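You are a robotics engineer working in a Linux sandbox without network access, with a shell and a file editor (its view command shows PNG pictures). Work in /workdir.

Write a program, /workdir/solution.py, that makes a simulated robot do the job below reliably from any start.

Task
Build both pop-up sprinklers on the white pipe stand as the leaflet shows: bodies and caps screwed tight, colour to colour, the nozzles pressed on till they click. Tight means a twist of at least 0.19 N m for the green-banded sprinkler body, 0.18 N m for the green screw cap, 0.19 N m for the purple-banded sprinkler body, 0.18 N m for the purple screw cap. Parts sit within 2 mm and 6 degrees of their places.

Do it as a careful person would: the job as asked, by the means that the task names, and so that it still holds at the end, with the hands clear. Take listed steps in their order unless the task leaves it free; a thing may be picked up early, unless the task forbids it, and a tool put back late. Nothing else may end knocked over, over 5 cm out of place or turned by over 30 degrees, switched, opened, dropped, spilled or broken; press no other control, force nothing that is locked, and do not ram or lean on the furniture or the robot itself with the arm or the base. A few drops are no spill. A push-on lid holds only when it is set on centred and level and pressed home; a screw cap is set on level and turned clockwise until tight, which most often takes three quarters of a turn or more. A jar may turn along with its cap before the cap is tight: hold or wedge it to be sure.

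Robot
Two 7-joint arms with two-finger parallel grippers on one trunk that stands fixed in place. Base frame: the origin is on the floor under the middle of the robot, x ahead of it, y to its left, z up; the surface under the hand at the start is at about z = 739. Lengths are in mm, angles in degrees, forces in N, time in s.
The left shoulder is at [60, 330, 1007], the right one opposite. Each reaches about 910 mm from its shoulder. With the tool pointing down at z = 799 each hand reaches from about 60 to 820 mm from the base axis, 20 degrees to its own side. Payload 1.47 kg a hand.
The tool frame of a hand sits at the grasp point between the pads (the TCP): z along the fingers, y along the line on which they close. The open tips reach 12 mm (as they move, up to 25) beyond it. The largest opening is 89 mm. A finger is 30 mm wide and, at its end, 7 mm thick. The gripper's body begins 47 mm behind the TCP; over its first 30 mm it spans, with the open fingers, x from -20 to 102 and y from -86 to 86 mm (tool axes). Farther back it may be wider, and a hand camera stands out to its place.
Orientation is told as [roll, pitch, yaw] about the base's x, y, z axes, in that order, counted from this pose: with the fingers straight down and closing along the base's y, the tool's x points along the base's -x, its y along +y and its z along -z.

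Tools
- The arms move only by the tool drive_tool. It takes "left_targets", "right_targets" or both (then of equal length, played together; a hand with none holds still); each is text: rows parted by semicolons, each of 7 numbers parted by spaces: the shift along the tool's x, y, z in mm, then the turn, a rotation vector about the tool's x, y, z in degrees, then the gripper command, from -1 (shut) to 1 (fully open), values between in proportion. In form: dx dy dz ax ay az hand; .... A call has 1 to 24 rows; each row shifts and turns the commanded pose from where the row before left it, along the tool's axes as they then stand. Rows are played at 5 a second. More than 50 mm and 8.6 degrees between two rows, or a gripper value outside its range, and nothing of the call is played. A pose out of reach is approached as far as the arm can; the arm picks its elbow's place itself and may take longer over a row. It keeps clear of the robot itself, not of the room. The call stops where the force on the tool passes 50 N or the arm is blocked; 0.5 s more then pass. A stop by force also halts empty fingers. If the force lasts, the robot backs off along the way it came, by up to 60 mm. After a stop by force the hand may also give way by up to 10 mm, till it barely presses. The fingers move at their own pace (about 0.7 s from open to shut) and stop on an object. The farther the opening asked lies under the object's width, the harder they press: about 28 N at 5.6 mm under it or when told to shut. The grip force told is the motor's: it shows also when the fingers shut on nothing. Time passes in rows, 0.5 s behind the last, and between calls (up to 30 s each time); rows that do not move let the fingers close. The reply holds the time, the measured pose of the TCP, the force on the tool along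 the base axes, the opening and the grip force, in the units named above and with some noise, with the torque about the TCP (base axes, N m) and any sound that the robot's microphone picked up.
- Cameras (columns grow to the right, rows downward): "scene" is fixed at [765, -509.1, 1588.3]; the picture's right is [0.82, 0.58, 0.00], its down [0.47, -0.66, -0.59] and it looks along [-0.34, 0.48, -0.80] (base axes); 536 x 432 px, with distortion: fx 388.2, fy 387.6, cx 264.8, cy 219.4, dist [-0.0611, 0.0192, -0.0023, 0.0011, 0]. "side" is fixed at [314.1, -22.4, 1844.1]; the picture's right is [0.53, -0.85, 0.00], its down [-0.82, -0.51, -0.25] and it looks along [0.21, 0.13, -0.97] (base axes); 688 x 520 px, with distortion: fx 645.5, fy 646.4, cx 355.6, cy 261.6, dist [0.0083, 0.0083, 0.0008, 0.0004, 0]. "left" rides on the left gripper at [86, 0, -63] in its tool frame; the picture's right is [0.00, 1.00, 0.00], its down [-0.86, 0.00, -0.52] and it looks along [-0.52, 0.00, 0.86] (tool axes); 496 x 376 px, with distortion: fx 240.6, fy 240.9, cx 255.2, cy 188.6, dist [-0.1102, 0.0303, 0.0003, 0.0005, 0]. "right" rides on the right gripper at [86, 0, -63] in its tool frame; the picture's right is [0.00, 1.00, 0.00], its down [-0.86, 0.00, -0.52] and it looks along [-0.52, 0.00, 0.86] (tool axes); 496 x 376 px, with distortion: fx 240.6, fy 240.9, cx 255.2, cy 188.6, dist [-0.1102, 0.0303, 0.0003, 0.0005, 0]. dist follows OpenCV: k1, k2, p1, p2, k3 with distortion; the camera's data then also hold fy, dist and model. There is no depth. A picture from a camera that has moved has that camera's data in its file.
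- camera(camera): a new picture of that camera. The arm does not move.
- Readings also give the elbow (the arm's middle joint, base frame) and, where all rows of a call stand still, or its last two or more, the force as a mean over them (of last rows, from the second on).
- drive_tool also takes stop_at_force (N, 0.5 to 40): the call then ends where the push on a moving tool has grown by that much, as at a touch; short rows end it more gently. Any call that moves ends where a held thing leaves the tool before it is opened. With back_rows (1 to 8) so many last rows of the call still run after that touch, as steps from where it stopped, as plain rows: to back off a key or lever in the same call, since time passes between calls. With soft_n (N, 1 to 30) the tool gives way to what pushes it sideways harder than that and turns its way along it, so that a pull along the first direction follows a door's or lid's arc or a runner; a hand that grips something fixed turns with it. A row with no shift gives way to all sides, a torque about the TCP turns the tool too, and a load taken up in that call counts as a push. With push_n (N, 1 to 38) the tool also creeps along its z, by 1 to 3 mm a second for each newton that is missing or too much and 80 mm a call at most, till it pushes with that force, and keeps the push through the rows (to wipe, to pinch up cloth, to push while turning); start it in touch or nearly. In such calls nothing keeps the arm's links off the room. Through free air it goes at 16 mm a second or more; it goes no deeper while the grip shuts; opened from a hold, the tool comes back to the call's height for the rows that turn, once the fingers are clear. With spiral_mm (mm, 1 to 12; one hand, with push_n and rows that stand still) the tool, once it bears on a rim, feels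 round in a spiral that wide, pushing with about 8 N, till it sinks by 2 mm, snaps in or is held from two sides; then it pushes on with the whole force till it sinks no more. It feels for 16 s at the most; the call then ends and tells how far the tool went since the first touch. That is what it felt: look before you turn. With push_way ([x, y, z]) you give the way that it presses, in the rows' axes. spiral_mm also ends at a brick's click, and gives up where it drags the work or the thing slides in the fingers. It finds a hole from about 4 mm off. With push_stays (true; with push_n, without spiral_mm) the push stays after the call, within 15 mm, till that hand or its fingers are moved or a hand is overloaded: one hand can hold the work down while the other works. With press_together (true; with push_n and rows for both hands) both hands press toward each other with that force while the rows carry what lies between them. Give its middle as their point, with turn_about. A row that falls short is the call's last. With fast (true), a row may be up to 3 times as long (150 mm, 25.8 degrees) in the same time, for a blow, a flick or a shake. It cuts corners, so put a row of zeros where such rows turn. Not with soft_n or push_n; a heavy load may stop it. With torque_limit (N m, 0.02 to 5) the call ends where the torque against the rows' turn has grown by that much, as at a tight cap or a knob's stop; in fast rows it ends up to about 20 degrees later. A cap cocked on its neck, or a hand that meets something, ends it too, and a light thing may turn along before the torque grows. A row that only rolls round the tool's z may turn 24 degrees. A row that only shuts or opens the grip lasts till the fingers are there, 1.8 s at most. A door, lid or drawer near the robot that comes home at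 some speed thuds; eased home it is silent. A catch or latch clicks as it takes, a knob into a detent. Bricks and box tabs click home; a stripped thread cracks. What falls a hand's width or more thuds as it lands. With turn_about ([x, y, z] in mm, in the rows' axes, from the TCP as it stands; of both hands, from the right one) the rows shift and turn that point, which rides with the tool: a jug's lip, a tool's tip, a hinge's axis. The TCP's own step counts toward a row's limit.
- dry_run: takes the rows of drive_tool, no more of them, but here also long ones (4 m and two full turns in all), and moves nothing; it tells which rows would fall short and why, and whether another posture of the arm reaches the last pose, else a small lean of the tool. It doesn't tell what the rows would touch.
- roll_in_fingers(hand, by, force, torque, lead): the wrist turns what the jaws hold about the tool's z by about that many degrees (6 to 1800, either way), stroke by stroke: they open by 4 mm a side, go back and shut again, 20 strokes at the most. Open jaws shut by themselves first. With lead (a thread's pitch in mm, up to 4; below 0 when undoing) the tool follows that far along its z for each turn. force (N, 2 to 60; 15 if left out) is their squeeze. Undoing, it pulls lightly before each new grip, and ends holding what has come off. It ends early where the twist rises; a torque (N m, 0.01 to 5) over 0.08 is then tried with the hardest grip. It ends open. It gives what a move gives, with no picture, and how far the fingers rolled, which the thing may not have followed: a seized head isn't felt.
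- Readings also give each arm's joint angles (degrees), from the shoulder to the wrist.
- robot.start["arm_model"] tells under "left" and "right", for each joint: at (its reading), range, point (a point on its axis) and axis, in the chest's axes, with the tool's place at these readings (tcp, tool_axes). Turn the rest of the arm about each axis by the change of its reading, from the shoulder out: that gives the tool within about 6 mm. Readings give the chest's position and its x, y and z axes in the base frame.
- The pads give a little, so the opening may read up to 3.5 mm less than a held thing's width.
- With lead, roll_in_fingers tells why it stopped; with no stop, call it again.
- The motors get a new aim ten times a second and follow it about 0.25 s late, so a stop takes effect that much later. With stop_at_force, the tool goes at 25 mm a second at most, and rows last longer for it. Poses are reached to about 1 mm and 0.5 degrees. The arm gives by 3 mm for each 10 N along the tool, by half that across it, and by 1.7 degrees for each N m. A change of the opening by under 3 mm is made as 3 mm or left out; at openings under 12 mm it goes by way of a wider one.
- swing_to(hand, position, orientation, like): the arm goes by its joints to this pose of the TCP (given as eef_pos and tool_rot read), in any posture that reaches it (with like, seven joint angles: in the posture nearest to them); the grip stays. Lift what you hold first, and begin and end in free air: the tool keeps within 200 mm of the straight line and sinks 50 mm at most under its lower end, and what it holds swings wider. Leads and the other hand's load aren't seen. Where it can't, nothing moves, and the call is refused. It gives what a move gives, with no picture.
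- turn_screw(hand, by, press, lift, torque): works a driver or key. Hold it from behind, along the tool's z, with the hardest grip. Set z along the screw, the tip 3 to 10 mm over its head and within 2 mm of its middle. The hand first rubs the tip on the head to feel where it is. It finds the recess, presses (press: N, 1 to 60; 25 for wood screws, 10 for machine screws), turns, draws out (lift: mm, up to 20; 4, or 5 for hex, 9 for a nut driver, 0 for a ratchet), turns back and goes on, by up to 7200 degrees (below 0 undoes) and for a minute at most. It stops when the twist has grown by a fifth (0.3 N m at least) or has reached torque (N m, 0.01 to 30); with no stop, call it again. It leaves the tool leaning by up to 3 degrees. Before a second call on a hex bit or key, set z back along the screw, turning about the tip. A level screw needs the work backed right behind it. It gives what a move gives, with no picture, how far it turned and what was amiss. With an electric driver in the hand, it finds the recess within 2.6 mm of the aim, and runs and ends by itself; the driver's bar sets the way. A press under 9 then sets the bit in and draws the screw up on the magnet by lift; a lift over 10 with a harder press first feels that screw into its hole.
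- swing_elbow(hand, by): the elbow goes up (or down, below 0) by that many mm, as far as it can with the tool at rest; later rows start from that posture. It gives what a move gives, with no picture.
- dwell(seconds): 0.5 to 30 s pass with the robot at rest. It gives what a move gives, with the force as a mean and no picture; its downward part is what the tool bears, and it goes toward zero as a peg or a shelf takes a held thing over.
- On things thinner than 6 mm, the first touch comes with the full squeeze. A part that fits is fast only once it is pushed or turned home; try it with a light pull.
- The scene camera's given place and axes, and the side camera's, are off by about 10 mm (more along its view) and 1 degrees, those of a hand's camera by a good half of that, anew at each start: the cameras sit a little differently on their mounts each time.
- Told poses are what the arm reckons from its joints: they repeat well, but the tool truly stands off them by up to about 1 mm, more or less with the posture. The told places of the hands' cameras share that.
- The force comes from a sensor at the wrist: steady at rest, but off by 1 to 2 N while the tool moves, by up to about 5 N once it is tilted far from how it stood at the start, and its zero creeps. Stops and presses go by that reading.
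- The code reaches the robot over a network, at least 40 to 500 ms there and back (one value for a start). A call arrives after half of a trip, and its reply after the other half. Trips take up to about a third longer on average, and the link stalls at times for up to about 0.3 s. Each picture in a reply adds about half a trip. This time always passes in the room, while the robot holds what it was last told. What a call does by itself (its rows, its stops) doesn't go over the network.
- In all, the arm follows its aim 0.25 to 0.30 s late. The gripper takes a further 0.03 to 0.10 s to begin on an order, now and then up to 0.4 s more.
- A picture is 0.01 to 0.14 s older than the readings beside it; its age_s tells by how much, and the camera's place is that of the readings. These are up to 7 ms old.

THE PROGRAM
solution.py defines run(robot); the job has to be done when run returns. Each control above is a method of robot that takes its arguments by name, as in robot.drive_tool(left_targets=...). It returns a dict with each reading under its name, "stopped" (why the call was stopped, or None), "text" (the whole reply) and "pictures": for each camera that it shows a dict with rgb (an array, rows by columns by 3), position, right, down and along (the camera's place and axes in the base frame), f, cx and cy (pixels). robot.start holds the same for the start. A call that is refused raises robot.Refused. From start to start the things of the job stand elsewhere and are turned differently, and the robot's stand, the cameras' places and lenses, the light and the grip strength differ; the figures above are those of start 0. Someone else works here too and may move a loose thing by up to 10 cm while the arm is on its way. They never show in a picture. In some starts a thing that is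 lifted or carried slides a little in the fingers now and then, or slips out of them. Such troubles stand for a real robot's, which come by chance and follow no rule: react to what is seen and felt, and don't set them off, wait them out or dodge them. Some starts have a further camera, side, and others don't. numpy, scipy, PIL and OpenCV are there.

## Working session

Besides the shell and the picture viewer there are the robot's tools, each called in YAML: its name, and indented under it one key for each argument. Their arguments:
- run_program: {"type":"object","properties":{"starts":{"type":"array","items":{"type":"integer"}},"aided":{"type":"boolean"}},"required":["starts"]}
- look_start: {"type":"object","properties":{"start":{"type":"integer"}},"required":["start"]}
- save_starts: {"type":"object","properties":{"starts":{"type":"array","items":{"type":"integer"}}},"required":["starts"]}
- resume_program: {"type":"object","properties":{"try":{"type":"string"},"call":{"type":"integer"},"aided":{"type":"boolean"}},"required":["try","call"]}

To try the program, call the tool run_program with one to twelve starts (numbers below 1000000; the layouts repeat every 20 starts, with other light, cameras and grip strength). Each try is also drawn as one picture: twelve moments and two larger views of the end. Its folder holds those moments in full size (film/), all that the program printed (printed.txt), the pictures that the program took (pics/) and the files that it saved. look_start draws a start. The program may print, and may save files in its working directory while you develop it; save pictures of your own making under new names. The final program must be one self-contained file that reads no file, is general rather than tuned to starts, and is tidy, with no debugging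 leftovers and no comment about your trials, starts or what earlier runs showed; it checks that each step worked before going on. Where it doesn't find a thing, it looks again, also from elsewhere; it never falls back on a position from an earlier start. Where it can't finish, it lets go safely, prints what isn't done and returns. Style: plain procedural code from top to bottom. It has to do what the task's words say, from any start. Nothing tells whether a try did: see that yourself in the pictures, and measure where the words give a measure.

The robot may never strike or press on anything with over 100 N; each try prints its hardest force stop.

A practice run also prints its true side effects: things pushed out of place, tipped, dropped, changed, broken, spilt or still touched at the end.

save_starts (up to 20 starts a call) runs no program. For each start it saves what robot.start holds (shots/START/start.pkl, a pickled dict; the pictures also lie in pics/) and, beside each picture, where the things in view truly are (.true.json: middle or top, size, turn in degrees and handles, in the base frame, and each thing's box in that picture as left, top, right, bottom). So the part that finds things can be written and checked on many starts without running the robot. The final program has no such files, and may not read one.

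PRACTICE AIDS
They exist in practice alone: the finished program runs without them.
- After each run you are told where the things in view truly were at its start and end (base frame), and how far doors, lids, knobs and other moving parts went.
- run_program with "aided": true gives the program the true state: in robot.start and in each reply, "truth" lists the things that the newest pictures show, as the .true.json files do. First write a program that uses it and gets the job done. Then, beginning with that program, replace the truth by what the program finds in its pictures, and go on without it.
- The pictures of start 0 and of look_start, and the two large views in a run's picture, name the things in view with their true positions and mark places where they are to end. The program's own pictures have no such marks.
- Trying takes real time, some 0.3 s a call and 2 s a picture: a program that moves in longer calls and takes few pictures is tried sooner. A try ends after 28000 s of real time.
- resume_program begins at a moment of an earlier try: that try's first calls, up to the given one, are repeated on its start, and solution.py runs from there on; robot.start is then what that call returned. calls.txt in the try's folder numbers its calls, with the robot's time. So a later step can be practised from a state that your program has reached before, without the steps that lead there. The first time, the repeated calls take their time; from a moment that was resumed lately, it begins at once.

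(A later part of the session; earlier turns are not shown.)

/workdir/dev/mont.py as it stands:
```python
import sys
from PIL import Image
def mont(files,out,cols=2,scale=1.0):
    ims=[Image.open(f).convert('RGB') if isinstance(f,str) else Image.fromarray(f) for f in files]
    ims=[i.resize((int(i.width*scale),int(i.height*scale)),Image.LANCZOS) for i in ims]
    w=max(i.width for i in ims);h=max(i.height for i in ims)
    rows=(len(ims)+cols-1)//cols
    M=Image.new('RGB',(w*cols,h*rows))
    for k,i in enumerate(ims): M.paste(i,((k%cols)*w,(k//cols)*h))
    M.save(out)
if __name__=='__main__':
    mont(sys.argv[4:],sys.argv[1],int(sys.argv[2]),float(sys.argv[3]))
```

```bash
cd /workdir && cat src/d_vision.py src/e_search.py
```

```text
# ---------------------------------------------------------------- cameras and outlines

def make_view(hand, shot):
    return SimpleNamespace(hand=hand, image=shot['rgb'].astype(np.float32), place=np.array(shot['position']),
                           turn=np.c_[shot['right'], shot['down'], shot['along']], lens=shot['dist'],
                           focal=np.array([shot['f'], shot['fy']]), middle=np.array([shot['cx'], shot['cy']]),
                           pose=hand_pose(hand), opening=opening_of(hand),
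                           free=np.ones(shot['rgb'].shape[:2], np.uint8), colours=None)


def take_view(hand):
    world.readings.update(world.robot.dwell(seconds=0.5))
    check_hold()
    reply = world.robot.camera(camera=hand)
    dev_view(hand, reply)  #DEV
    return make_view(hand, reply['pictures'][hand])


def eye(view):
    return view.place + view.turn @ world.mount[view.hand][:3]


def project(view, points, mount=None):
    """Pixels of points in the base frame; mount is the camera's shift and turn from its told place."""
    mount = world.mount[view.hand] if mount is None else mount
    seen = ((points - view.place) @ view.turn - mount[:3]) @ cv2.Rodrigues(np.radians(mount[3:]))[0]
    flat = seen[..., :2] / np.maximum(seen[..., 2:], 5)
    k1, k2, p1, p2, k3 = view.lens
    square = np.minimum(flat[..., :1] ** 2 + flat[..., 1:] ** 2, 3)
    stretch = 1 + square * (k1 + square * (k2 + square * k3)) + 2 * flat @ [[p2], [p1]]
    return (flat * stretch + square * [p2, p1]) * view.focal + view.middle


def cover(view, points):
    """Marks the pixels behind a convex body as hidden."""
    hull = cv2.convexHull(project(view, points).round().astype(np.int32))
    cv2.fillConvexPoly(view.free, hull, 0)
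    cv2.polylines(view.free, [hull], True, 0, 5)


def cover_fingers(view):
    for box, side in product(hand_boxes(view.opening)[:3], (1, -1)):
        box = np.maximum(box, [-99, view.opening / 2, -99])
        cover(view, np.array(list(product(*box.T))) * [1, side, 1] @ axes(view.pose).T + view.pose[:3])
    view.free[:3] = view.free[-45:] = view.free[:, :3] = view.free[:, -3:] = 0
    return view


def lookup(image, pixels):
    index = np.clip(pixels + 0.5, 0, [image.shape[1] - 1, image.shape[0] - 1]).astype(int)
    return image[index[..., 1], index[..., 0]]


def frame_along(axis):
    """A rotation whose z is that axis and whose y is level."""
    return spin('z', heading(axis)) @ spin('y', np.degrees(np.arccos(np.clip(axis[2], -1, 1))))


def rod_outline(tubes, viewer):
    """Points and tangents of the rims and flanks of a stack of tubes that the viewer can see."""
    ring = spin('z', np.arange(3.75, 360, 7.5))
    points, tangents = [], []
    for outer, inner, low, high, _ in filter(lambda tube: tube[4], tubes):
        for radius, height in product({outer, inner} - {0}, (low, high)):
            points.append(ring[:, :, 0] * radius + height * UP)
            tangents.append(ring[:, :, 1])
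        spread = np.degrees(np.arccos(outer / max(norm(viewer[:2]), outer)))
        heights = np.linspace(low, high, int(min(high - low, 20)) + 2)[1:-1, None]
        for flank in spin('z', heading(viewer) + np.array([spread, -spread]))[:, :, 0]:
            points.append(flank * outer + heights * UP)
            tangents.append(np.ones_like(heights) * UP)
    points, tangents = np.vstack(points), np.vstack(tangents)
    rays = viewer - points
    run = (rays[:, :2] ** 2).sum(1) + 1e-9
    nearest = -(points * rays)[:, :2].sum(1) / run
    visible = np.ones(len(points), bool)
    for outer, _, low, high, _ in tubes:
        half = np.sqrt(np.maximum(nearest ** 2 - ((points[:, :2] ** 2).sum(1) - (0.99 * outer) ** 2) / run, 0))
        slab = np.sort(([low + 0.04, high - 0.04] - points[:, 2:]) / (rays[:, 2:] + 1e-9))
        visible &= np.minimum(nearest + half, slab[:, 1]) <= np.maximum(np.maximum(nearest - half, slab[:, 0]), 0)
    return points[visible], tangents[visible]


def outline(rods, viewer):
    pieces = []
    for foot, axis, tubes in rods:
        turn = frame_along(axis)
        points, tangents = rod_outline(tubes, (viewer - foot) @ turn)
        pieces.append([points @ turn.T + foot, tangents @ turn.T])
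    return np.concatenate(pieces, axis=1)


def finger_outline(opening):
    pieces = []
    for (start, end, count), side in product(FINGER_EDGES[:6 if opening < 55 else 4], (1, -1)):
        points = (np.linspace(start, end, count) + [0, opening / 2, tip_length(opening)]) * [1, side, 1]
        pieces.append([points, np.gradient(points, axis=0)])
    return np.concatenate(pieces, axis=1)


def nearest_edges(view, pixels, normals, reach):
    """How far along each normal the likeliest edge lies, and how strong it is."""
    steps = np.arange(-reach - 1.5, reach + 1.51, 0.5)
    profile = 0
    for aside in (-1, 0, 1):
        line = (pixels + aside * normals[:, ::-1] * [-1, 1])[:, None] + steps[:, None] * normals[:, None]
        profile += cv2.remap(view.image, line.astype(np.float32), None, cv2.INTER_CUBIC, borderMode=cv2.BORDER_REPLICATE)
    slope = norm(profile[:, 3:] - profile[:, :-3], axis=2) / 7.8
    before, here, after, steps = slope[:, :-2], slope[:, 1:-1], slope[:, 2:], steps[2:-3] + 0.25
    merit = (here >= before) * (here > after) * (here > 2) * np.sqrt(here) * np.exp(-(steps / reach) ** 2)
    best = np.arange(len(pixels)), merit.argmax(1)
    between = 0.25 * (before - after)[best] / np.minimum((before - 2 * here + after)[best], -1e-6)
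    return steps[best[1]] + np.clip(between, -0.25, 0.25), here[best] * (merit[best] > 0)


def edge_normals(view, points, tangents, mount=None):
    along = project(view, points + 0.1 * tangents, mount) - project(view, points, mount)
    return along[:, ::-1] * [1, -1] / (norm(along, axis=1, keepdims=True) + 1e-12)


def edge_votes(view, points, tangents, shifts):
    """How well an outline lies on the picture's edges at each of many shifts."""
    rise, run = np.gradient(cv2.GaussianBlur(np.sqrt(view.image), (0, 0), 1.2), axis=(0, 1))
    normals, votes = edge_normals(view, points, tangents), np.zeros(len(shifts))
    for point, normal in zip(points, normals):
        if lookup(view.free, project(view, point)):
            pixels = project(view, point + shifts)
            votes += np.sqrt(norm(lookup(run, pixels) * normal[0] + lookup(rise, pixels) * normal[1], axis=1))
    return votes


def grid(half, step, size):
    """Points round zero, a step apart, in so many dimensions."""
    return np.array(list(product(np.arange(-half, half + step / 2, step), repeat=size)))


def fit(sightings, start, spread, reaches):
    """Changes the values till the outlines lie on the edges in the pictures.

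    A sighting is a view, a function that gives an outline as a viewer sees it, and a function that
    turns the values into that outline's turn and origin and the camera's mount.  Returns the
    values and, for each sighting, the share of its outline that lies on an edge.
    """
    def pixels_of(view, place, points, values):
        turn, origin, mount = place(values)
        return project(view, points @ turn.T + origin, mount)

    start, spread = np.array(start, float), np.array(spread, float)
    values, nudges = start.copy(), np.eye(len(start)) * 0.01
    for reach in reaches:
        slopes, misses, weights, support = [np.zeros((0, len(start)))], [[]], [[]], []
        for view, shape, place in sightings:
            turn, origin, mount = place(values)
            points, tangents = shape((eye(view) - origin) @ turn)
            pixels = pixels_of(view, place, points, values)
            free = lookup(view.free, pixels) > 0
            if free.sum() < max(12, 0.25 * len(free)):
                support.append(np.nan)
                continue
            points, pixels = points[free], pixels[free]
            normals = edge_normals(view, points @ turn.T + origin, tangents[free] @ turn.T, mount)
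            miss, strength = nearest_edges(view, pixels, normals, reach)
            slopes.append(np.transpose([((pixels_of(view, place, points, values + nudge) - pixels) * normals).sum(1)
                                        for nudge in nudges]) / 0.01)
            misses.append(miss)
            weights.append(np.minimum(strength / 10, 1))
            support.append(np.mean(np.minimum(strength / 5, 1) * (abs(miss) < 0.8)))
        slopes, misses, weights = np.vstack(slopes), np.concatenate(misses), np.concatenate(weights)
        change = np.zeros(len(start))
        for _ in range(6):
            trust = slopes.T * weights ** 2 / (1 + ((misses - slopes @ change) / (0.22 * reach)) ** 2)
            change = np.linalg.solve(trust @ slopes + np.diag(spread ** -2), trust @ misses + (start - values) / spread ** 2)
        values += change
    return values, np.array(support)


def finger_sighting(view):
    shape = finger_outline(view.opening)
    view.free[:3] = view.free[-3:] = view.free[:, :3] = view.free[:, -3:] = 0
    return view, lambda viewer: shape, lambda mount: (axes(view.pose), view.pose[:3], mount)


def mount_from_fingers(views):
    """Where a hand's camera sits on its mount, from the fingers that it sees, and how well they fit."""
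    sightings, shifts, votes = [finger_sighting(view) for view in views], grid(21, 1.5, 3) * [1, 1, 1.5], 0
    for view in views:
        points, tangents = finger_outline(view.opening) @ axes(view.pose).T
        votes += edge_votes(view, points + view.pose[:3], tangents, -shifts @ view.turn.T)
    fits = [fit(sightings, np.r_[shift, 0, 0, 0], [10, 10, 20, 1, 1, 1], (5, 4, 3, 2, 2))
            for shift in shifts[np.argsort(-votes)[:8]]]
    mount, support = max(fits, key=lambda result: result[1].mean())
    return mount + ROUNDED_EDGES, support.mean()


# ---------------------------------------------------------------- finding things by colour

CELL, CORNER, CELLS = 3, np.array([120, -840]), np.array([360, 560])
COLOURS = ('green', 'purple', 'red', 'yellow', 'white', 'dark', 'grey', 'wood', 'wire', 'light', 'any', 'bare')


def ramp(values, start, end):
    return np.clip((values - start) / (end - start), 0, 1)


def tones(view):
    """Brightness, redness and blueness of each pixel, as logarithms."""
    return np.log(view.image + 8) @ np.float32([[1 / 3, 1, 0], [1 / 3, -1, -1], [1 / 3, 0, 1]])


def table_tone(views):
    points = np.c_[grid(1, 0.05, 2) * [120, 450] + [510, 0], np.full(41 ** 2, world.table)]
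    return np.median(np.vstack([lookup(tones(view), project(view, points))[lookup(view.free, project(view, points)) > 0]
                                for view in views]), axis=0)


def colours_of(view):
    """How much each pixel looks like each colour, judged against the table round it; last, if it is seen at all."""
    if view.colours is None:
        tone, ground = tones(view), world.tone[view.hand]
        small = cv2.resize(tone, None, fx=0.25, fy=0.25, interpolation=cv2.INTER_AREA)
        for width in (1.5, 1, 1):
            alike = np.exp(-(((small - ground) / [0.2, 0.05, 0.08] / width) ** 2).sum(2))
            alike *= cv2.resize(view.free, alike.shape[::-1])
            sums = cv2.GaussianBlur(np.dstack([alike[..., None] * small + ground / 30, alike + 1 / 30]), (0, 0), 8)
            ground = sums[..., :3] / sums[..., 3:]
        level, red, blue = np.moveaxis(tone - cv2.resize(ground, tone.shape[1::-1]), 2, 0)
        green, purple = ramp(-red, 0.25, 0.4), ramp(blue + np.minimum(red, 0.1), 0.25, 0.4)
        scarlet, yellow = ramp(red - blue.clip(0), 0.22, 0.4), ramp(-blue, 0.28, 0.42) * (1 - green)
        wood = ramp(red - blue, 0.03, 0.1) * (1 - scarlet)
        plain = ramp(blue - red, 0.07, 0.2) * (1 - green) * (1 - purple)
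        grain = cv2.GaussianBlur(abs(level - cv2.GaussianBlur(level, (0, 0), 1.5)), (0, 0), 1.5)
        dark = ramp(-level, 0.4, 0.7) * (1 - green) * (1 - wood)
        grey, light = plain * ramp(-level, 0, 0.2) * ramp(level, -1.2, -0.8), plain * ramp(level, -0.35, 0)
        wire = ramp(blue - red, 0.02, 0.12) * ramp(grain, 0.01, 0.04) * (1 - green) * (1 - purple)
        white = ramp(blue - red, 0.05, 0.15) * ramp(level, 0.05, 0.22) * (1 - purple)
        anything = np.minimum(plain + dark + green + purple + scarlet + yellow, 1)
        view.colours = np.dstack([green, purple, scarlet, yellow, white, dark, grey, np.maximum(wood, wire), wire, light,
                                  anything, 1 - anything, np.ones_like(level)]).astype(np.float32) * view.free[..., None]
    return view.colours


def colour_layer(views, height):
    """The colours that the views agree on, for each cell of a level plane over the table."""
    coarse = np.dstack(np.indices(CELLS // 8) * 8 + 3.5) * CELL + CORNER
    coarse = np.dstack([coarse, np.full(CELLS // 8, world.table + height)])
    total = sum(cv2.remap(colours_of(view), cv2.resize(np.float32(project(view, coarse)), CELLS[::-1].tolist()),
                          None, cv2.INTER_LINEAR) for view in views)
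    return np.uint8(250 * np.moveaxis(total[..., :-1] / np.maximum(total[..., -1:], 1.5), 2, 0)).copy()


def probes(kind, height, pitch):
    """Points, colours and weights: points on a resting thing count for it, points round it against it."""
    points = np.vstack([points for points, _ in kind.patches]) @ spin('y', pitch).T + height * UP
    colours = np.concatenate([[COLOURS.index(colour)] * len(points) for points, colour in kind.patches])
    if kind.role == 'body' and pitch % 180 == 0:
        colours[:] = COLOURS.index('any')
    around = kind.around
    if around is None:
        flat = points * [1, 1, 0]
        around = (flat[:, None] + 8 * spin('z', np.arange(0, 360, 45))[:, :, 0]).reshape(-1, 3)
        around = around[KDTree(np.unique(np.r_[flat, flat / 2], axis=0)).query(around)[0] > 7.3]
        around[::2, 2] = (points[:, 2].max() - 5) * (kind.role in SEATS)
    inner, outer = (np.random.default_rng(0).permutation(len(some))[:120] for some in (points, around))
    weights = np.bincount(colours[inner])[colours[inner]] ** -0.5
    return (np.r_[points[inner], around[outer]], np.r_[colours[inner], [COLOURS.index(kind.unlike)] * len(outer)],
            np.r_[weights / weights.sum(), np.full(len(outer), -1 / len(outer))])


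def search(kind, rest, layer, vacant, count=1):
    """The best matches for a kind of thing in one of its ways to rest; they differ in yaw or, if it is round, in place."""
    def best(seeds, steps):
        scores = sum(weight / 250 * cells.take(seeds + step, mode='clip') for cells, step, weight in zip(maps, steps, weights))
        return seeds[scores.argmax()], scores.max()

    points, colours, weights = probes(kind, *rest)
    maps = [(layer(4 * round(point[2] / 4))[colour] * (vacant | (weight < 0))).ravel()
            for point, colour, weight in zip(points, colours, weights)]
    anchor = np.lexsort((norm(points, axis=1), colours, weights < 0))[0]
    is_round = kind.role in SEATS and rest[1] % 180 == 0
    yaws = [0] * count if is_round else kind.yaws
    seeds = np.flatnonzero(ndimage.maximum_filter(maps[anchor].reshape(CELLS), 25 if is_round else 3) > 80)
    seeds = np.random.default_rng(0).permutation(seeds)[:500000 // len(yaws)]
    found, near = [], np.int_(grid(6, 1, 2)) @ [CELLS[1], 1]
    for yaw in yaws:
        steps = np.rint((points - points[anchor]) @ spin('z', yaw).T / CELL).astype(int) @ [CELLS[1], 1, 0]
        seed, score = best(best(np.r_[0, seeds], steps)[0] + near, steps)
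        place = np.array(divmod(seed, CELLS[1])) * CELL + CORNER - (spin('z', yaw) @ points[anchor])[:2]
        found.append(SimpleNamespace(kind=kind, foot=np.r_[place, world.table + rest[0]],
                                     turn=spin('z', yaw) @ spin('y', rest[1]), rest=rest, score=score))
        if is_round:
            seeds = np.setdiff1d(seeds, seed + np.add.outer(near, near))
    return [max(some, key=lambda thing: thing.score) for some in np.array_split(found, count)]


def placed(thing, points):
    return np.array(points) @ thing.turn.T + thing.foot


def skin(thing):
    return placed(thing, thing.kind.bulk)


def changed(thing, **changes):
    return SimpleNamespace(**{**vars(thing), **changes})


def footprint(points):
    """The cells under a convex body."""
    cells = np.int32(np.rint((points[:, :2] - CORNER) / CELL))[:, ::-1]
    return cv2.fillConvexPoly(np.zeros(CELLS, np.uint8), cv2.convexHull(cells.copy()), 1) > 0


def vacant_cells(things):
    """The cells of the table top that these things leave free."""
    taken = np.any([footprint(placed(thing, points)) for thing in things for points, _ in thing.kind.patches], axis=0)
    return world.top & ~world.clutter & ~ndimage.maximum_filter(taken, 5)


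def refined(thing, views, spread=(3, 3, 0.3, 0.01, 0.01, 3), reaches=(3, 2, 1.5, 1.5)):
    """The thing, shifted and turned till its outline lies on the edges in the views."""
    def place(values):
        return cv2.Rodrigues(np.radians(values[3:]))[0] @ thing.turn, thing.foot + values[:3], None

    values, support = fit([(view, partial(outline, thing.kind.rods), place) for view in views], np.zeros(6), spread, reaches)
    turn, foot, _ = place(values)
    return changed(thing, foot=foot, turn=turn, support=np.nansum(support) / max(np.isfinite(support).sum(), 1))


def likeness(thing, view):
    """How far a thing's picture has its colours, and how far the rim round it is covered; nan if it is out of sight."""
    labels, colours = np.full_like(view.free, 255), colours_of(view)
    free = colours[..., -1] > 0
    patches = [(placed(thing, points), colour) for points, colour in thing.kind.patches]
    if np.mean(lookup(free, project(view, skin(thing)))) < 0.4:
        return np.nan, np.nan
    for points, colour in sorted(patches, key=lambda patch: -norm(patch[0].mean(0) - eye(view))):
        cv2.fillConvexPoly(labels, cv2.convexHull(np.int32(project(view, points).round())), COLOURS.index(colour))
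    inside = [colours[(labels == colour) & free, colour] for colour in np.unique(labels[free])[:-1]]
    away = cv2.distanceTransform(np.uint8(labels == 255), cv2.DIST_L2, 3) * norm(patches[0][0][0] - eye(view)) / view.focal[0]
    rim = colours[(away > 6) & (away < 11) & free, COLOURS.index(thing.kind.unlike)]
    return np.average([some.mean() for some in inside], weights=[len(some) ** 0.5 for some in inside]), rim.mean()


def rated(thing, views, spread=(3, 3, 0.3, 0.01, 0.01, 3)):
    """The thing, refined, with its merit by its edges and its colours."""
    thing = refined(thing, views, spread, (6, 4, 3, 2, 1.5))
    shares = np.array([likeness(thing, view) for view in views]) @ [1, -1]
    return changed(thing, merit=thing.support + 0.05 * upright(thing) + np.nansum(shares) / max(np.isfinite(shares).sum(), 1))
```

```bash
cd /workdir && cat src/f_survey.py; cat dev/off.py dev/ed.py dev/st.py
```

```text
# ---------------------------------------------------------------- keeping track of the table

# Where the left hand looks from, as x, y, yaw and tilt; the right one mirrors it.
LOOKOUTS = [(640, 470, 15, 31), (640, 150, 0, 31), (400, 160, 0, 31), (370, 160, -165, 15), (400, 480, 0, 31),
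            (370, 480, 165, 15)]
SEARCH_ORDER = ('body', 'cap', 'nozzle', 'stem', 'seal', 'holder', 'spring', 'filter')


def lookouts(hand, shift=0):
    return [np.array([x - shift, (y + 2 * shift) * SIDE[hand], 1070, yaw * SIDE[hand], 0, tilt], float)
            for x, y, yaw, tilt in LOOKOUTS]


def calibrate(hand):
    """Finds how the hand's camera sits on its mount, against another background if need be."""
    results = []
    for pose in lookouts(hand):
        travel(hand, pose)
        grip(hand, 20)
        narrow = take_view(hand)
        grip(hand, WIDE_OPEN)
        views = [take_view(hand), narrow]
        results.append((*mount_from_fingers(views), views))
        if results[-1][1] > 0.88:
            break
    log('mount', hand, [(result[0].round(2), result[1].round(2)) for result in results])  #DEV
    world.mount[hand], _, world.finger_views[hand] = max(results, key=lambda result: result[1])


def adjust(views):
    """Refines the cameras' mounts and the table's height till the fingers and the solid things fit in all views."""
    def mount(view, values):
        return values[6 * HANDS.index(view.hand):][:6]

    def fingers(view, values):
        return axes(view.pose), view.pose[:3], mount(view, values) - ROUNDED_EDGES

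    def resting(view, index, values):
        thing, (x, y, yaw) = things[index], values[13 + 3 * index:][:3]
        return spin('z', yaw) @ thing.turn, np.r_[thing.foot[:2] + [x, y], values[12] + thing.rest[0]], mount(view, values)

    things = [world.stand] + [thing for thing in world.loose if thing.kind.role in SEARCH_ORDER[:5]]
    sightings = [(*finger_sighting(view)[:2], partial(fingers, view)) for hand in HANDS for view in world.finger_views[hand]]
    sightings += [(view, partial(outline, thing.kind.rods), partial(resting, view, index))
                  for view in views for index, thing in enumerate(things)]
    start = np.r_[world.mount['left'], world.mount['right'], world.stand.foot[2], np.zeros(3 * len(things))]
    values, _ = fit(sightings, start, np.full(len(start), 3), (3, 3, 2, 2, 1.5, 1.5))
    log('adjust', (values - start)[:13].round(2))  #DEV
    world.mount, world.table = dict(zip(HANDS, values[:12].reshape(2, 6))), values[12]
    for index, thing in enumerate(things):
        thing.turn, thing.foot, _ = resting(views[0], index, values)


def obstacle_points(without=None):
    boxes = np.argwhere(world.clutter[::4, ::4]) * 4 * CELL + CORNER
    return np.vstack([np.c_[boxes, np.full(len(boxes), world.table + height)] for height in (40, 100)]
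                     + [skin(thing) for thing in (world.stand, world.leaflet, *world.loose) if thing and thing is not without])


def find_stand(views):
    stands = search(stand_kind(), (0, 0), layers(views), np.ones(CELLS, bool), 4)
    return max((rated(stand, views, (5, 5, 10, 0.01, 0.01, 3)) for stand in stands), key=lambda stand: stand.merit)


def layers(views):
    return cache(partial(colour_layer, views))


def table_only(view):
    """The view without the floor, the leaflet and the sprinklers."""
    masked = changed(view, free=cv2.fillPoly(np.zeros_like(view.free), [np.int32(project(view, world.rim))], 1))
    for thing in (world.leaflet, *map(post, POSTS)):
        cover(masked, skin(thing))
    return changed(view, colours=colours_of(view) * masked.free[..., None])


def post(colour, shown=SEATS):
    """A post of the stand with the parts on it, as a thing."""
    return changed(world.stand, kind=make_kind('post', [((0, 0, 0), UP, stack(colour, shown))]),
                   foot=np.r_[placed(world.stand, (POSTS[colour], 0, 0))[:2], world.table])


def loose_kinds(role):
    if role == 'holder':
        return [world.props.holder] * 2
    return [world.kit[colour][role] for colour in POSTS if role not in world.fitted[colour]]


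def matches(role, views, layer, region=True):
    """For each loose thing of a role, its best matches at the places that the known things leave free."""
    known = [thing for thing in (world.stand, *world.loose) if (role, thing.kind.role) != ('spring', 'holder')]
    vacant, found = vacant_cells(known) & region, {}
    for name, kind in {kind.name: kind for kind in loose_kinds(role)}.items():
        things = [thing for rest in kind.rests for thing in search(kind, rest, layer, vacant, 4)]
        least = max(thing.score for thing in things) - 0.25
        found[name] = [rated(thing, views) for thing in things if thing.score > least]
    dev.found = sum(found.values(), [])  #DEV
    return [found[kind.name] for kind in loose_kinds(role)]


def best_apart(choices):
    """One good match from each list, no two of them in one place, with the highest merit in all."""
    picks = [[thing for thing in things if thing and thing.merit > 0.8] for things in product(*[some + [None] for some in choices])]
    return max((things for things in picks if len(things) < 2 or KDTree(skin(things[0])).query(skin(things[1]))[0].mean() > 12),
               key=lambda things: sum(thing.merit for thing in things))


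def survey():
    """Looks over the whole table, each time from other places, and finds everything on it."""
    views = []
    for hand in HANDS:
        for pose in lookouts(hand, (0, 30, -20)[world.surveys % 3]):
            if posture(hand, pose) is not None:
                views.append(look_from(hand, pose))
        world.tone[hand] = table_tone([view for view in views if view.hand == hand])
    world.stand = find_stand(views)
    if not world.surveys:
        adjust(views)
    layer = layers(views)
    table, = search(world.props.table, (0, 0), layer, np.ones(CELLS, bool))
    world.rim = placed(table, np.r_[border(1390, 5, 375), border(-1390, 745, 375)])
    top = footprint(world.rim)
    world.leaflet, = search(world.props.leaflet, (0, 0), layer, ndimage.minimum_filter(top, 30))
    top &= ~footprint(skin(world.leaflet))
    views = [table_only(view) for view in views]
    layer = layers(views)
    world.clutter = ndimage.maximum_filter(ndimage.minimum_filter((layer(0)[COLOURS.index('bare')] < 100) & top, 20), 34)
    world.top, world.loose = ndimage.maximum_filter(top, 9), []
    for role in SEARCH_ORDER:
        world.loose += best_apart(matches(role, views, layer))
        [dev_found('survey', thing) for thing in world.loose if thing.kind.role == role]  #DEV
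    if len(world.loose) < sum(len(loose_kinds(role)) for role in SEARCH_ORDER): log('MISSING, found', [thing.kind.name for thing in world.loose])  #DEV
    if not world.surveys:
        adjust(views)
    log('table', round(world.table, 1), 'stand', world.stand.foot.round(1), round(world.stand.score, 2), round(world.stand.support, 2))  #DEV
    world.surveys, world.doubt = world.surveys + 1, False


def resting_height(thing):
    return world.table + thing.rest[0]


def find(kind, colour):
    """The loose part of that kind that lies nearest to the post of that colour."""
    for _ in range(4):
        found = [thing for thing in world.loose if thing.kind is kind]
        if found and not world.doubt:
            return min(found, key=lambda thing: norm(thing.foot - post(colour).foot) - norm(thing.foot - world.stand.foot))
        survey()
    raise RuntimeError(f'the {kind.name} is nowhere to be seen')


def viewpoints(hand, target, yaw):
    """Two poses at a safe height that see the target from different sides, the last one near that yaw."""
    obstacles, poses = obstacle_points(), []
    for tilt, turn, rise in product((0, 15, -15, 30, 45), range(-180, 180, 30), (0, 60)):
        pose = np.array([0., 0, 0, yaw + turn, 0, tilt])
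        ahead, _, along = axes(pose).T
        line = target - 35 * ahead * bool(world.load)
        pose[:3] = line + along * (safe_height(world.load) + rise - line[2]) / along[2]
        if room(hand, pose, opening_of(hand) if world.load else WIDE_OPEN, obstacles, world.load) > 18:
            poses.append((abs(tilt) + rise / 2, pose[:3] + 86 * ahead - 63 * along, pose))
    if not poses:
        raise Retry(f'the {hand} hand cannot look there')
    _, camera, last = min(poses, key=lambda option: option[0] + abs(option[2][3] - yaw) / 10)
    return min(poses, key=lambda option: option[0] - min(norm(option[1] - camera), 145))[2], last


def look(hand):
    """A picture in which the fingers and their load count as hidden."""
    view = cover_fingers(take_view(hand))
    if load_of(hand):
        follow_load(view)
        cover(view, placed(carried(), world.load.kind.bulk * [1.2, 1.2, 1]))
    return view


def look_from(hand, pose):
    travel(hand, pose)
    if not load_of(hand) and world.opening[hand] < WIDE_OPEN:
        grip(hand, WIDE_OPEN)
    return look(hand)


def presence(thing, views):
    """How much of a thing's place is not bare in the best of the views; 1 if none of them sees that place."""
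    colour = COLOURS.index('wood' if thing.kind.role in ('holder', 'spring') else 'any')
    samples = [lookup(colours_of(view), project(view, skin(thing))).mean(0) for view in views]
    return max((sample[colour] / sample[-1] for sample in samples if sample[-1] > 0.4), default=1)


def inspect(hand, target, yaw):
    """Two views of a place, after making sure that the things round it still are where they were."""
    views = [look_from(hand, pose) for pose in viewpoints(hand, target, yaw)]
    near = [thing for thing in (world.stand, *world.loose) if norm((thing.foot - target)[:2]) < 200]
    log('  near', [(thing.kind.name, round(float(presence(thing, views)), 2)) for thing in near])  #DEV
    for thing in near:
        if presence(thing, views) < 0.3:
            world.doubt = True
            world.loose = [other for other in world.loose if other is not thing]
            raise Retry(f'the {thing.kind.name} is not where it was')
    return views
import glob,pickle,time,sys,os
for f in sorted(glob.glob('/workdir/src/[a-y]_*.py')): exec(compile(open(f).read(),f,'exec'))
sys.path.insert(0,'/workdir/dev')
from mont import mont
np.set_printoptions(suppress=True,precision=2,linewidth=200)
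def log(*a): print(*a)
def loadview(f,h=None):
    d=pickle.load(open(f,'rb')); h=h or ('left' if 'left' in os.path.basename(f) else 'right')
    world.readings=d['last']; v=make_view(h,d['pic']); v.truth=d['truth']
    R=v.turn@Rotation.from_euler('zyx',[90,-31.13,0],degrees=True).as_matrix().T
    v.pose=np.r_[v.place-R@dict(left=[87,.33,-62.85],right=[85.5,0,-62.35])[h],Rotation.from_matrix(R*[1,-1,-1]).as_euler('ZXY',degrees=True)*[1,1,-1]]
    return v
def rundir(s): return glob.glob(f'/workdir/runs/01[456]_start{s}')[0]
def load(s):
    D=rundir(s); g=lambda p:[loadview(f) for f in sorted(glob.glob(f'{D}/{p}.pkl'))]
    return g('sv_*'),g('fing_*'),g('st_*'),pickle.load(open(D+'/truth.pkl','rb'))
def overlay(v,uv,cen=None,half=60,z=6,uv2=None):
    if cen is None: cen=(uv.min(0)+uv.max(0))/2
    x0,y0=int(cen[0])-half,int(cen[1])-half
    M=np.array([[z,0,-(x0-.5)*z-.5],[0,z,-(y0-.5)*z-.5]],float)
    im=cv2.warpAffine(v.image.astype(np.uint8),M,(int(2*half*z),int(2*half*z)),flags=cv2.INTER_CUBIC)
    for U,col in ((uv,(255,0,0)),(uv2,(0,255,255))):
        if U is None: continue
        for p in U@M[:,:2].T+M[:,2]:
            if np.abs(p).max()<1e4: cv2.circle(im,(int(round(p[0])),int(round(p[1]))),1,col,-1)
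    return im
def ortho(v,origin,yaw,z,half=(160,140),res=.4):
    a,b=np.meshgrid(np.arange(-half[0],half[0],res),-np.arange(-half[1],half[1],res))
    P=np.stack([a,b,0*a+z],-1)@spin('z',yaw).T+origin
    u=project(v,P).astype(np.float32)
    return cv2.remap(v.image,u,None,cv2.INTER_CUBIC).clip(0,255).astype(np.uint8)
def tubes_of(n):
    if 'stem' in n: return stem_tubes(99 if 'short' in n else 134)
    if 'spring' in n: return spring_tubes(59.5 if 'short' in n else 94.5)
    if 'cap' in n: return cap_tubes(n.split()[0])
    if 'spray' in n: return nozzle_tubes(n.split()[0])
    if 'seal' in n: return SEAL_TUBES
    if 'filter' in n: return FILTER_TUBES
    if 'body' in n: return body_tubes(85 if 'green' in n else 120,n.split('-')[0])
def restore(run,n):
    """View n of a try, with the world as it was."""
    d=pickle.load(open(glob.glob(f'/workdir/runs/{run}')[0]+f'/v{n:03d}.pkl','rb'))
    if not hasattr(world,'kit'): world.kit=make_kit(); world.props=make_props()
    vars(world).update(readings=d['last'],mount=d['mount'],table=d['table'],tone=d['tone'],fitted=d['fitted'],rim=d['rim'],doubt=False,surveys=1)
    for k in('clutter','top'): setattr(world,k,np.unpackbits(d[k]).reshape(CELLS)>0)
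    K={k.name:k for k in [*world.kit['green'].values(),*world.kit['purple'].values(),*vars(world.props).values(),stand_kind()]}
    mk=lambda t:t and SimpleNamespace(kind=K[t['name']],**{k:v for k,v in t.items() if k!='name'})
    world.load,world.stand,world.leaflet=map(mk,(d['load'],d['stand'],d['leaflet'])); world.loose=[mk(t) for t in d['loose']]
    d['pic']['rgb']=cv2.imdecode(d['pic']['rgb'],1); v=make_view(d['hand'],d['pic']); v.truth=d['truth']
    return cover_fingers(v)
def show(v,t,half=60,z=4): return overlay(v,project(v,placed(t,outline(t.kind.rods,(eye(v)-t.foot)@t.turn)[0])),half=half,z=z)
def quality(t,V):
    q=[]
    for v in V:
        P,Tn=outline(t.kind.rods,(eye(v)-t.foot)@t.turn); P=placed(t,P); u=project(v,P); f=lookup(v.free,u)>0
        if f.sum()<20: continue
        miss,stg=nearest_edges(v,u[f],edge_normals(v,P[f],Tn[f]@t.turn.T),2); q.append(np.mean(np.exp(-(miss/.7)**2)*np.minimum(stg/5,1)))
    return np.mean(q)
def tune(cases,make,p,step=.4,rounds=3,spread=(3,3,1,.01,.01,3)):
    p=np.array(p,float)
    def f(p): 
        return np.mean([quality(changed(t,kind=make(p,t)),V) for t,V in cases])
    for r in range(rounds):
        cases=[(refined(changed(t,kind=make(p,t)),V,spread,(8,6,4,3,2,1.5) if r==0 else (2,1.5)),V) for t,V in cases]
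        for i in range(len(p)):
            d=np.arange(-3,4)*step/(r+1); q=[f(p+np.eye(len(p))[i]*x) for x in d]; p[i]+=d[np.argmax(q)]
        print(p,round(max(q),3),flush=True)
    return cases
dev=SimpleNamespace()
def judge(t,T):
    c=placed(t,getattr(t.kind,'length',0)/2*UP)
    def err(u):
        e=norm((c-u['centre'])[:2])
        if t.kind.role in SEATS:
            d=abs(u['tilt']-t.rest[1]); e+=100*(d>30 and not(t.kind.role=='spring' and d>150))+100*(abs(c[2]-u['centre'][2])>5)
        return e
    return min([err(u) for u in T if all(x in u['name'] for x in t.kind.name.split())],default=-1)
def dev_found(tag,t):
    e=judge(t,T); false=max([f for f in dev.found if f.kind is t.kind and judge(f,T)>(5 if tag=="close" else 110)],key=lambda f:f.merit,default=None)
    if t.kind.role!='holder' and (e>3 or t.merit<1.1 or (false and false.merit>t.merit-.25) or tag!='survey') or t.merit<1: print('  ',tag,t.kind.name,t.rest[1],np.round([t.score,t.support,t.merit,e],2),'false',false and np.round([false.rest[1],false.score,false.support,false.merit,judge(false,T)],2),flush=True)
def sub(f,a,b):
    f='/workdir/src/'+f if '/' not in f else f
    s=open(f).read(); assert s.count(a)==1,(f,a,s.count(a)); open(f,'w').write(s.replace(a,b))
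def between(f,a,b,new):
    f='/workdir/src/'+f if '/' not in f else f
    s=open(f).read(); i=s.index(a); j=s.index(b,i+1) if b else len(s); open(f,'w').write(s[:i]+new+s[j:])
import sys,re
run,name=sys.argv[1:3]; a=int(sys.argv[3]) if len(sys.argv)>3 else 0; b=int(sys.argv[4]) if len(sys.argv)>4 else 99999; step=int(sys.argv[5]) if len(sys.argv)>5 else 1
L=[l for l in open(f'/workdir/runs/{run}/steps.txt') if name in l and a<=int(l[1:l.index(']')])<=b]
for l in L[::step]:
    n=re.findall(r'-?\d+\.?\d*',l); print(n[0],'p',*n[1:4],'y',round(float(n[4])),'F',*n[7:10],'T',*n[10:13],'w',n[13])
```

```bash
cd /workdir/runs && for s in 21 22 23 24 25 26 32 33 36 37; do echo "== $s: $(grep -h 'tight' 019_start$s/log.txt | awk '{print $NF}' | tr '\n' ' ')  | tamp: $(grep -h 'tamp' 019_start$s/log.txt | sed 's/.*tamp//' | tr '\n' ';')"; done; grep -h -i 'thud' 019_start*/log.txt | cut -c1-200; for s in 22 23 24 26 32 33 36; do echo "== $s PECK $(grep -c PECK 019_start$s/log.txt) HELD $(grep -c HELD 019_start$s/log.txt) SLID $(grep -c SLID 019_start$s/log.txt) time $(tail -1 019_start$s/log.txt | cut -c1-12)"; done
```

```text
== 21: 0.31   | tamp: 
== 22: 0.3 0.3 0.3 0.33   | tamp:  [-2.1  0.4  8. ] -0.6 False; [-2.3  0.7  8.2] -0.8 False; [-1.4  0.4 25.1] -1.3 True;
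== 23: 0.32 0.3 0.3 0.33   | tamp:  [-3.5  2.8 22.2] 0.9 False; [-2.1  0.6 14.2] 0.9 False; [-1.3  0.4  3. ] 1.0 True; [-0.8  0.1 27. ] 0.4 True;
== 24: 0.33 0.3 0.31 0.34   | tamp:  [-2.9  0.7 15.1] 0.9 False; [-1.6 -1.2 42.8] 1.1 False; [-0.3  1.1 24. ] 0.8 True; [-2.4 -2.  43.6] 6.8 False;
== 25: 0.31 0.33   | tamp: 
== 26: 0.31 0.31 0.31 0.34   | tamp:  [-1.   1.4  8.4] 1.0 False; [-0.4  0.5  8.7] 0.4 False;
== 32: 0.32 0.31 0.34 0.31   | tamp:  [-1.4  0.5  9.5] 0.3 False; [-1.4 -1.   8.7] 0.8 False; [ 0.2  0.4 22.5] 0.0 True;
== 33: 0.3 0.32 0.32 0.35   | tamp:  [-1.5  1.5 11.8] 0.0 False; [-1.1 -1.2  8.7] -0.5 False;
== 36: 0.32 0.32 0.34 0.32   | tamp:  [-1.3 -1.9  9.3] 0.1 False; [-0.7  1.2 10.1] 0.8 False;
== 37:   | tamp: 
[2370 p147]   >> stopped in row 5 (right hand): the held thing left the tool; the commanded pose is now the measured one ['heard: thud'] {} 0.0
[3319 p199]   >> stopped in row 7 (right hand): the held thing left the tool; the commanded pose is now the measured one ['heard: thud'] {} 0.0
[3030 p187]   >> stopped in row 2 (right hand): the held thing left the tool; the commanded pose is now the measured one ['heard: thud'] {} 0.0
[1007 p84]   >> stopped in row 10 (right hand): the held thing left the tool; the commanded pose is now the measured one ['heard: thud'] {} 0.0
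== 22 PECK 0 HELD 0 SLID 1 time [2340 p187] 
== 23 PECK 1 HELD 0 SLID 1 time [2574 p196] 
== 24 PECK 21 HELD 0 SLID 5 time [3975 p243] 
== 26 PECK 19 HELD 0 SLID 7 time [3761 p249] 
== 32 PECK 5 HELD 0 SLID 5 time [2645 p170] 
== 33 PECK 0 HELD 0 SLID 4 time [2401 p195] 
== 36 PECK 0 HELD 0 SLID 2 time [2161 p173] 
```

```bash
cd /workdir/runs && for r in body stem spring seal cap filter nozzle; do for s in 22 23 24 26 32 33 36; do grep -h -A6 "FITTED.*$r" 019_start$s/log.txt | grep -E 'FITTED|CHECK' | sed 's/^\[[^]]*\] *//; s/  */ /g; s/FITTED//' | tr '\n' ' ' | sed "s/^/$s /; s/False//g" ; echo; done; done
```

```text
22  green body [-0.9 0.7 1.9] [-0.2 0.3 9.8]  CHECK [ 0.14 -0.21 0.16] 0.69 1.0  purple body [ 1.2 -0.4 0.2] [ 0.1 -0.6 10. ]  CHECK [-0.8 1.15 -0.1 ] 0.7 1.0 
23  green body [0. 1.2 2.3] [-0. -0.6 9.9]  CHECK [-0.24 0.1 0.54] 0.64 0.99  purple body [ 0.8 -0.5 1.4] [-2.1 -1.1 10.3]  CHECK [-0.26 0.09 0.33] 0.6 0.99 
24  green body [-0.1 1.1 1.7] [ 0.7 -0.5 9.8]  CHECK [-0.76 0.31 0.84] 0.6 0.99  purple body [-2.2 -2.1 -0.7] [-0.5 -0.4 10.1]  CHECK [ 0.14 -0.68 0.89] 0.59 0.99 
26  green body [0.6 1.1 2.2] [-0.9 0.8 11.4]  CHECK [-0.5 -0.37 -0.35] 0.65 1.0  purple body [-3.1 5.8 2.4] [-0.9 -0.2 10.1]  CHECK [-0.58 -0.24 -0.17] 0.73 1.0 
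32  green body [-0.4 0.8 -1.1] [-1.8 0.1 10.9]  CHECK [-0.26 0.25 0.24] 0.71 1.0  purple body [ 0.1 0.4 -0.2] [-0.3 0.6 9.5]  CHECK [ 0.13 -0.87 0.35] 0.61 0.99 
33  green body [-1.1 0.2 -0.3] [-0.8 0.7 9.6]  CHECK [-0.15 -0.09 0.12] 0.7 0.98  purple body [ 1.6 -1.8 -0.7] [ 0.5 -0.8 9.3]  CHECK [-0.34 -0.34 0.03] 0.58 0.98 
36  green body [-0.7 -0.3 0.9] [ 0.3 -0. 9.8]  CHECK [-0.16 0.03 -0.15] 0.57 0.99  purple body [0.3 2.4 1.3] [ 0.3 -0.2 9.7]  CHECK [-1.08 -1.53 -0.94] 0.64 0.99 
22  short stem [-0.1 -0.2 -0.2] [-1.2 0.3 4. ]  CHECK [0.03 0.2 0.39] 0.8 1.0  tall stem [ 0.6 -0.2 0.5] [-0.8 -0.2 3.9]  CHECK [-0.44 -0.04 0.17] 0.84 1.0 
23  short stem [ 0.5 -0.4 0.3] [ 0.8 -1.1 3.2]  CHECK [-0.76 0.48 0.78] 0.75 1.0  tall stem [0.2 0.1 0.1] [-1.1 -0.1 3.6]  CHECK [-0.79 -0.12 0.98] 0.6 1.0 
24  short stem [ 0.7 -0.6 0. ] [-1.2 0.1 4.5]  CHECK [-0.52 0.12 1.33] 0.57 1.0  tall stem [-0.1 0.4 0.2] [-0.4 -0.8 3.4]  CHECK [ 0.52 -0.58 -0.04] 0.57 1.0 
26  short stem [-0.1 -0.4 0. ] [-2.8 -0.3 3.9]  CHECK [ 0.22 0.18 -0.32] 0.79 1.0  tall stem [-0.3 0.5 -0.1] [-0.9 0.3 2.8]  CHECK [ 0.39 -0.14 0.27] 0.79 1.0 
32  short stem [-0.1 -0.3 0. ] [-0.9 0.4 3.3]  CHECK [0.12 0.04 0.12] 0.83 1.0  tall stem [ 0.1 0.1 -0.1] [0.1 0.7 2.9]  CHECK [-0.47 -0.15 0.02] 0.67 1.0 
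33  short stem [-0.2 0.7 0. ] [-0.1 0.7 3.6]  CHECK [-0.24 0.36 0.99] 0.65 1.0  tall stem [0.3 0.2 0. ] [-0.2 0.2 3.2]  CHECK [-0.12 -0.48 0.67] 0.65 1.0 
36  short stem [0.6 0.1 0.4] [0.7 0.3 3.5]  CHECK [ 0.01 0.7 -0.85] 0.59 1.0  tall stem [ 0.1 -0.1 0.1] [-0. -0. 2.1]  CHECK [-0.37 -0.23 -0.16] 0.89 1.0 
22  short spring [-0.5 0.4 21.2] [-0. -0.3 0.2]   tall spring [-0.3 -0.3 22.2] [0.2 0.2 0. ]  
23  short spring [-1.3 1. 18.5] [-0.1 0.4 0.6]   tall spring [-0.5 0. 21.3] [ 0.5 -0. 0. ]  
24  short spring [-1.1 0.7 20.7] [ 0. -0.4 0. ]   tall spring [ 0.2 0.3 19.4] [ 0.2 -0.3 0.4]  
26  short spring [-0.6 -0.4 22.4] [-0.5 0. 0.1]   tall spring [-1. -0.1 22. ] [-0.4 -0. 0. ]  
32  short spring [-1.2 -0.4 20.8] [ 0.1 -0. -0.5]   tall spring [ 0.3 -0.3 24.8] [0.5 0.5 0.1]  
33  short spring [-0.5 0.1 20.7] [ 0.8 -0.3 0.1]   tall spring [-1. -0.7 17. ] [-0.1 0.2 0.1]  
36  short spring [ 0.6 -0. 26.3] [-0.2 -0.3 -0.1]   tall spring [-0.4 0.3 21.6] [ 0.4 -0.3 0.4]  
22  seal [ 0.2 -0. 1.2] [-1.9 1.1 18.3]  CHECK [-0.17 0.07 0.39] 0.84 1.0  seal [ 0.4 -0.2 0.9] [-1.5 1.2 17.8]  CHECK [0.43 0.04 1.22] 0.89 1.0 
23  seal [ 0.1 -0.7 1.4] [-3.8 0.4 19.5]  CHECK [ 1.26 -0.13 1.87] 0.78 1.0  seal [0.2 0.4 1. ] [-3.3 1.1 26.2]  CHECK [ 0.12 -0.1 1.57] 0.6 1.0 
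24  seal [-0.9 -0.1 1.4] [-4.4 1.2 28.8]  CHECK [0.73 0.11 2.15] 0.78 1.0  seal [0.2 0.1 1.4] [-1.3 -1.7 21.3]  CHECK [ 0.19 -0.8 0.56] 0.64 1.0 
26  seal [-0.2 0. 0.8] [-4.1 0.5 19.7]  CHECK [ 0.61 -0.36 0.61] 0.81 1.0  seal [ 0.6 -0.1 0.7] [-3.4 0.6 16.5]  CHECK [ 0.39 -0.04 1.01] 0.75 1.0 
32  seal [-0.5 0.6 1. ] [-2.9 1.2 19.7]  CHECK [ 0.31 -0.52 1.19] 0.82 1.0  seal [0.1 0.4 1.4] [-1.8 -0. 17. ]  CHECK [0.59 0.69 1.65] 0.64 1.0 
33  seal [-1.7 -0.4 0.1] [-3.2 -1.3 25.8]  CHECK [0.85 0.37 1.1 ] 0.58 1.0  seal [0.3 0.1 1.4] [-2.2 -1.7 23.3]  CHECK [-0.14 -0.51 1.61] 0.53 1.0 
36  seal [-0.2 0.2 0.9] [-3.5 -0.8 19. ]  CHECK [ 0.16 -0.28 0.57] 0.81 1.0  seal [-0.1 -0.2 0.8] [-2.6 2.8 19.3]  CHECK [ 1.16 -0.61 0.75] 0.66 1.0 
22  green cap [ 0.2 -0.3 0.2] [ 1.1 -0.5 8.3]  CHECK [ 0.08 0.16 -0.79] 0.78 1.0  purple cap [ 1.3 -0.2 -0.5] [-1.1 0.2 10.4]  CHECK [-0.18 0.35 0. ] 0.83 1.0 
23  green cap [-0. -0.1 -0.3] [-1.6 0.6 10.8]  CHECK [-0.05 0.11 -0.23] 0.67 1.0  purple cap [-1.8 0.6 -0.3] [ 0.2 -0.2 10.4]  CHECK [-0.73 -0.45 -0.56] 0.71 1.0 
24  green cap [-0.8 -0.4 0.2] [ 0.6 -1.3 8.1]  CHECK [0.19 0.55 0.6 ] 0.68 1.0  purple cap [-2.1 -0.6 0.3] [ 0.5 -0.3 9.7]  CHECK [-0.83 -0.62 -0.56] 0.57 1.0 
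26  green cap [-0.2 -0.8 -0.8] [-0.6 0.3 9.4]  CHECK [ 0.14 0.71 -1.39] 0.76 1.0  purple cap [ 0.1 -0.1 1.1] [-0.8 -0.5 10. ]  CHECK [-0.18 0.13 -1.09] 0.77 1.0 
32  green cap [-1.9 -0.8 -2.3] [-0.7 -1.5 9.5]  CHECK [ 0.03 0.01 -0.56] 0.78 1.0  purple cap [0.8 0.1 0. ] [ 0.9 -0.1 10.3]  CHECK [-0.49 0.93 0.48] 0.68 1.0 
33  green cap [0.3 0.2 0.5] [-2.2 0.6 10. ]  CHECK [-0.18 -0.58 -0.66] 0.75 1.0  purple cap [ 0.8 -0.1 -2.2] [-1.2 -0.7 10.1]  CHECK [ 0. -0.45 -0.04] 0.49 1.0 
36  green cap [ 0.4 -0.5 -0.9] [ 1.6 -0.4 7.8]  CHECK [-0.05 -0.12 -0.51] 0.8 1.0  purple cap [ 1.2 -0.5 -1.1] [ 1.4 -0.6 9.4]  CHECK [-0.55 0.38 -0.98] 0.8 1.0 
22  filter [-0. -0.7 11.1] [-1.7 -0.1 1.2]  CHECK [ 0.86 -0.58 0.9 ] 0.94 1.0  filter [0.1 0.1 7.9] [-0.2 0.8 4.4]  CHECK [ 0.91 -0.14 0.61] 0.95 1.0 
23  filter [-1.2 0.8 8.1] [ 0.3 -0.2 -0.2]  CHECK [ 1.85 -0.54 1.3 ] 0.96 1.0  filter [-0.7 0. 8.9] [-0.2 -0.1 -0. ]  CHECK [-0.4 1.13 1.43] 0.82 1.0 
24  filter [-0.8 1. 7.7] [-0.1 -0.2 -0.1]  CHECK [ 0.2 -0.27 1.47] 0.94 1.0  filter [-0.4 0.5 16.9] [-0.2 0.8 0.3]  CHECK [-0.23 0.59 -0.08] 0.71 1.0 
26  filter [ 1.4 1. 16.8] [ 0. -0.1 0.2]  CHECK [-0.87 -1.44 1.3 ] 0.94 1.0  filter [-0.1 -0.4 8.1] [0.7 0.4 6.6]  CHECK [ 0.52 -0.13 1.16] 0.87 1.0 
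32  filter [-0.5 -0.4 8.3] [-0.4 -0.1 0.1]  CHECK [-0.36 0.1 1.09] 0.95 1.0  filter [-0.1 -0.2 6.7] [ 0.5 -0.1 1.3]  CHECK [0.24 0.49 1.22] 0.83 1.0 
33  filter [ 1. 0.1 10.3] [-0.4 -0.3 10.1]  CHECK [ 0.06 -1.1 0.69] 0.96 1.0  filter [-0.9 -0.4 7.7] [ 0.1 -0.4 6.4]  CHECK [0.5 0.32 0.81] 0.66 1.0 
36  filter [-0.4 -0.3 10. ] [0.1 0.3 0. ]  CHECK [ 0.65 -0.02 0.1 ] 0.98 1.0  filter [-1.2 0.4 8.6] [-0.4 0.1 0. ]  CHECK [ 0.17 -0.19 0.31] 0.79 1.0 
22  yellow nozzle [ 1.8 -1.3 2. ] [-1.5 0.3 23.3]  CHECK [-1.34 0.76 0.53] 0.84 1.0  red nozzle [ 0.4 0.2 -0.4] [ 0.8 -0.1 15.3] True CHECK [ 0.4 -0.05 0.24] 0.85 1.0 
23  yellow nozzle [0.9 0. 2.9] [-1.3 1. 23.1]   red nozzle [-1.1 0.5 2.8] [ 0.8 0.1 23.3]  
24  yellow nozzle [0.1 0.6 3.4] [-0.7 1.8 23.7]  CHECK [-0.42 -0.26 1.4 ] 0.79 1.0  red nozzle [-1. 0. 4.9] [-2.3 -1.9 23.9]  CHECK [-0.75 0.09 0.56] 0.33 0.98 
26  yellow nozzle [ 0.6 -0.1 -0.7] [ 0.7 0.3 18. ] True CHECK [-0.42 0.05 0.46] 0.84 0.99  red nozzle [-0.3 -0.3 -0.3] [-1.5 1. 18.9] True CHECK [ 0.24 -0.05 0.63] 0.79 0.99 
32  yellow nozzle [-0.5 -0.4 -0.1] [ 1.5 1.4 12.1] True CHECK [ 0.09 -0.21 0.84] 0.82 1.0  red nozzle [0.1 0.3 0.8] [ 0.6 1.2 23.6]  CHECK [0.26 0.08 0.73] 0.75 0.99 
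33  yellow nozzle [ 0.4 -0.1 1.5] [-2.8 1.5 13.9] True CHECK [-0.01 -0.41 1.59] 0.79 0.98  red nozzle [ 0.5 0.2 -0.2] [-1.8 0.1 15.7] True CHECK [ 0.39 -0.57 1.42] 0.65 1.0 
36  yellow nozzle [ 0.2 -0.2 -2.2] [-0.6 0. 18.7] True CHECK [-0.21 -0.61 0.02] 0.74 0.98  red nozzle [-0.9 -0. 0.1] [-0.3 -0.6 14.3] True CHECK [-0.4 -0.16 0.07] 0.86 1.0 
```

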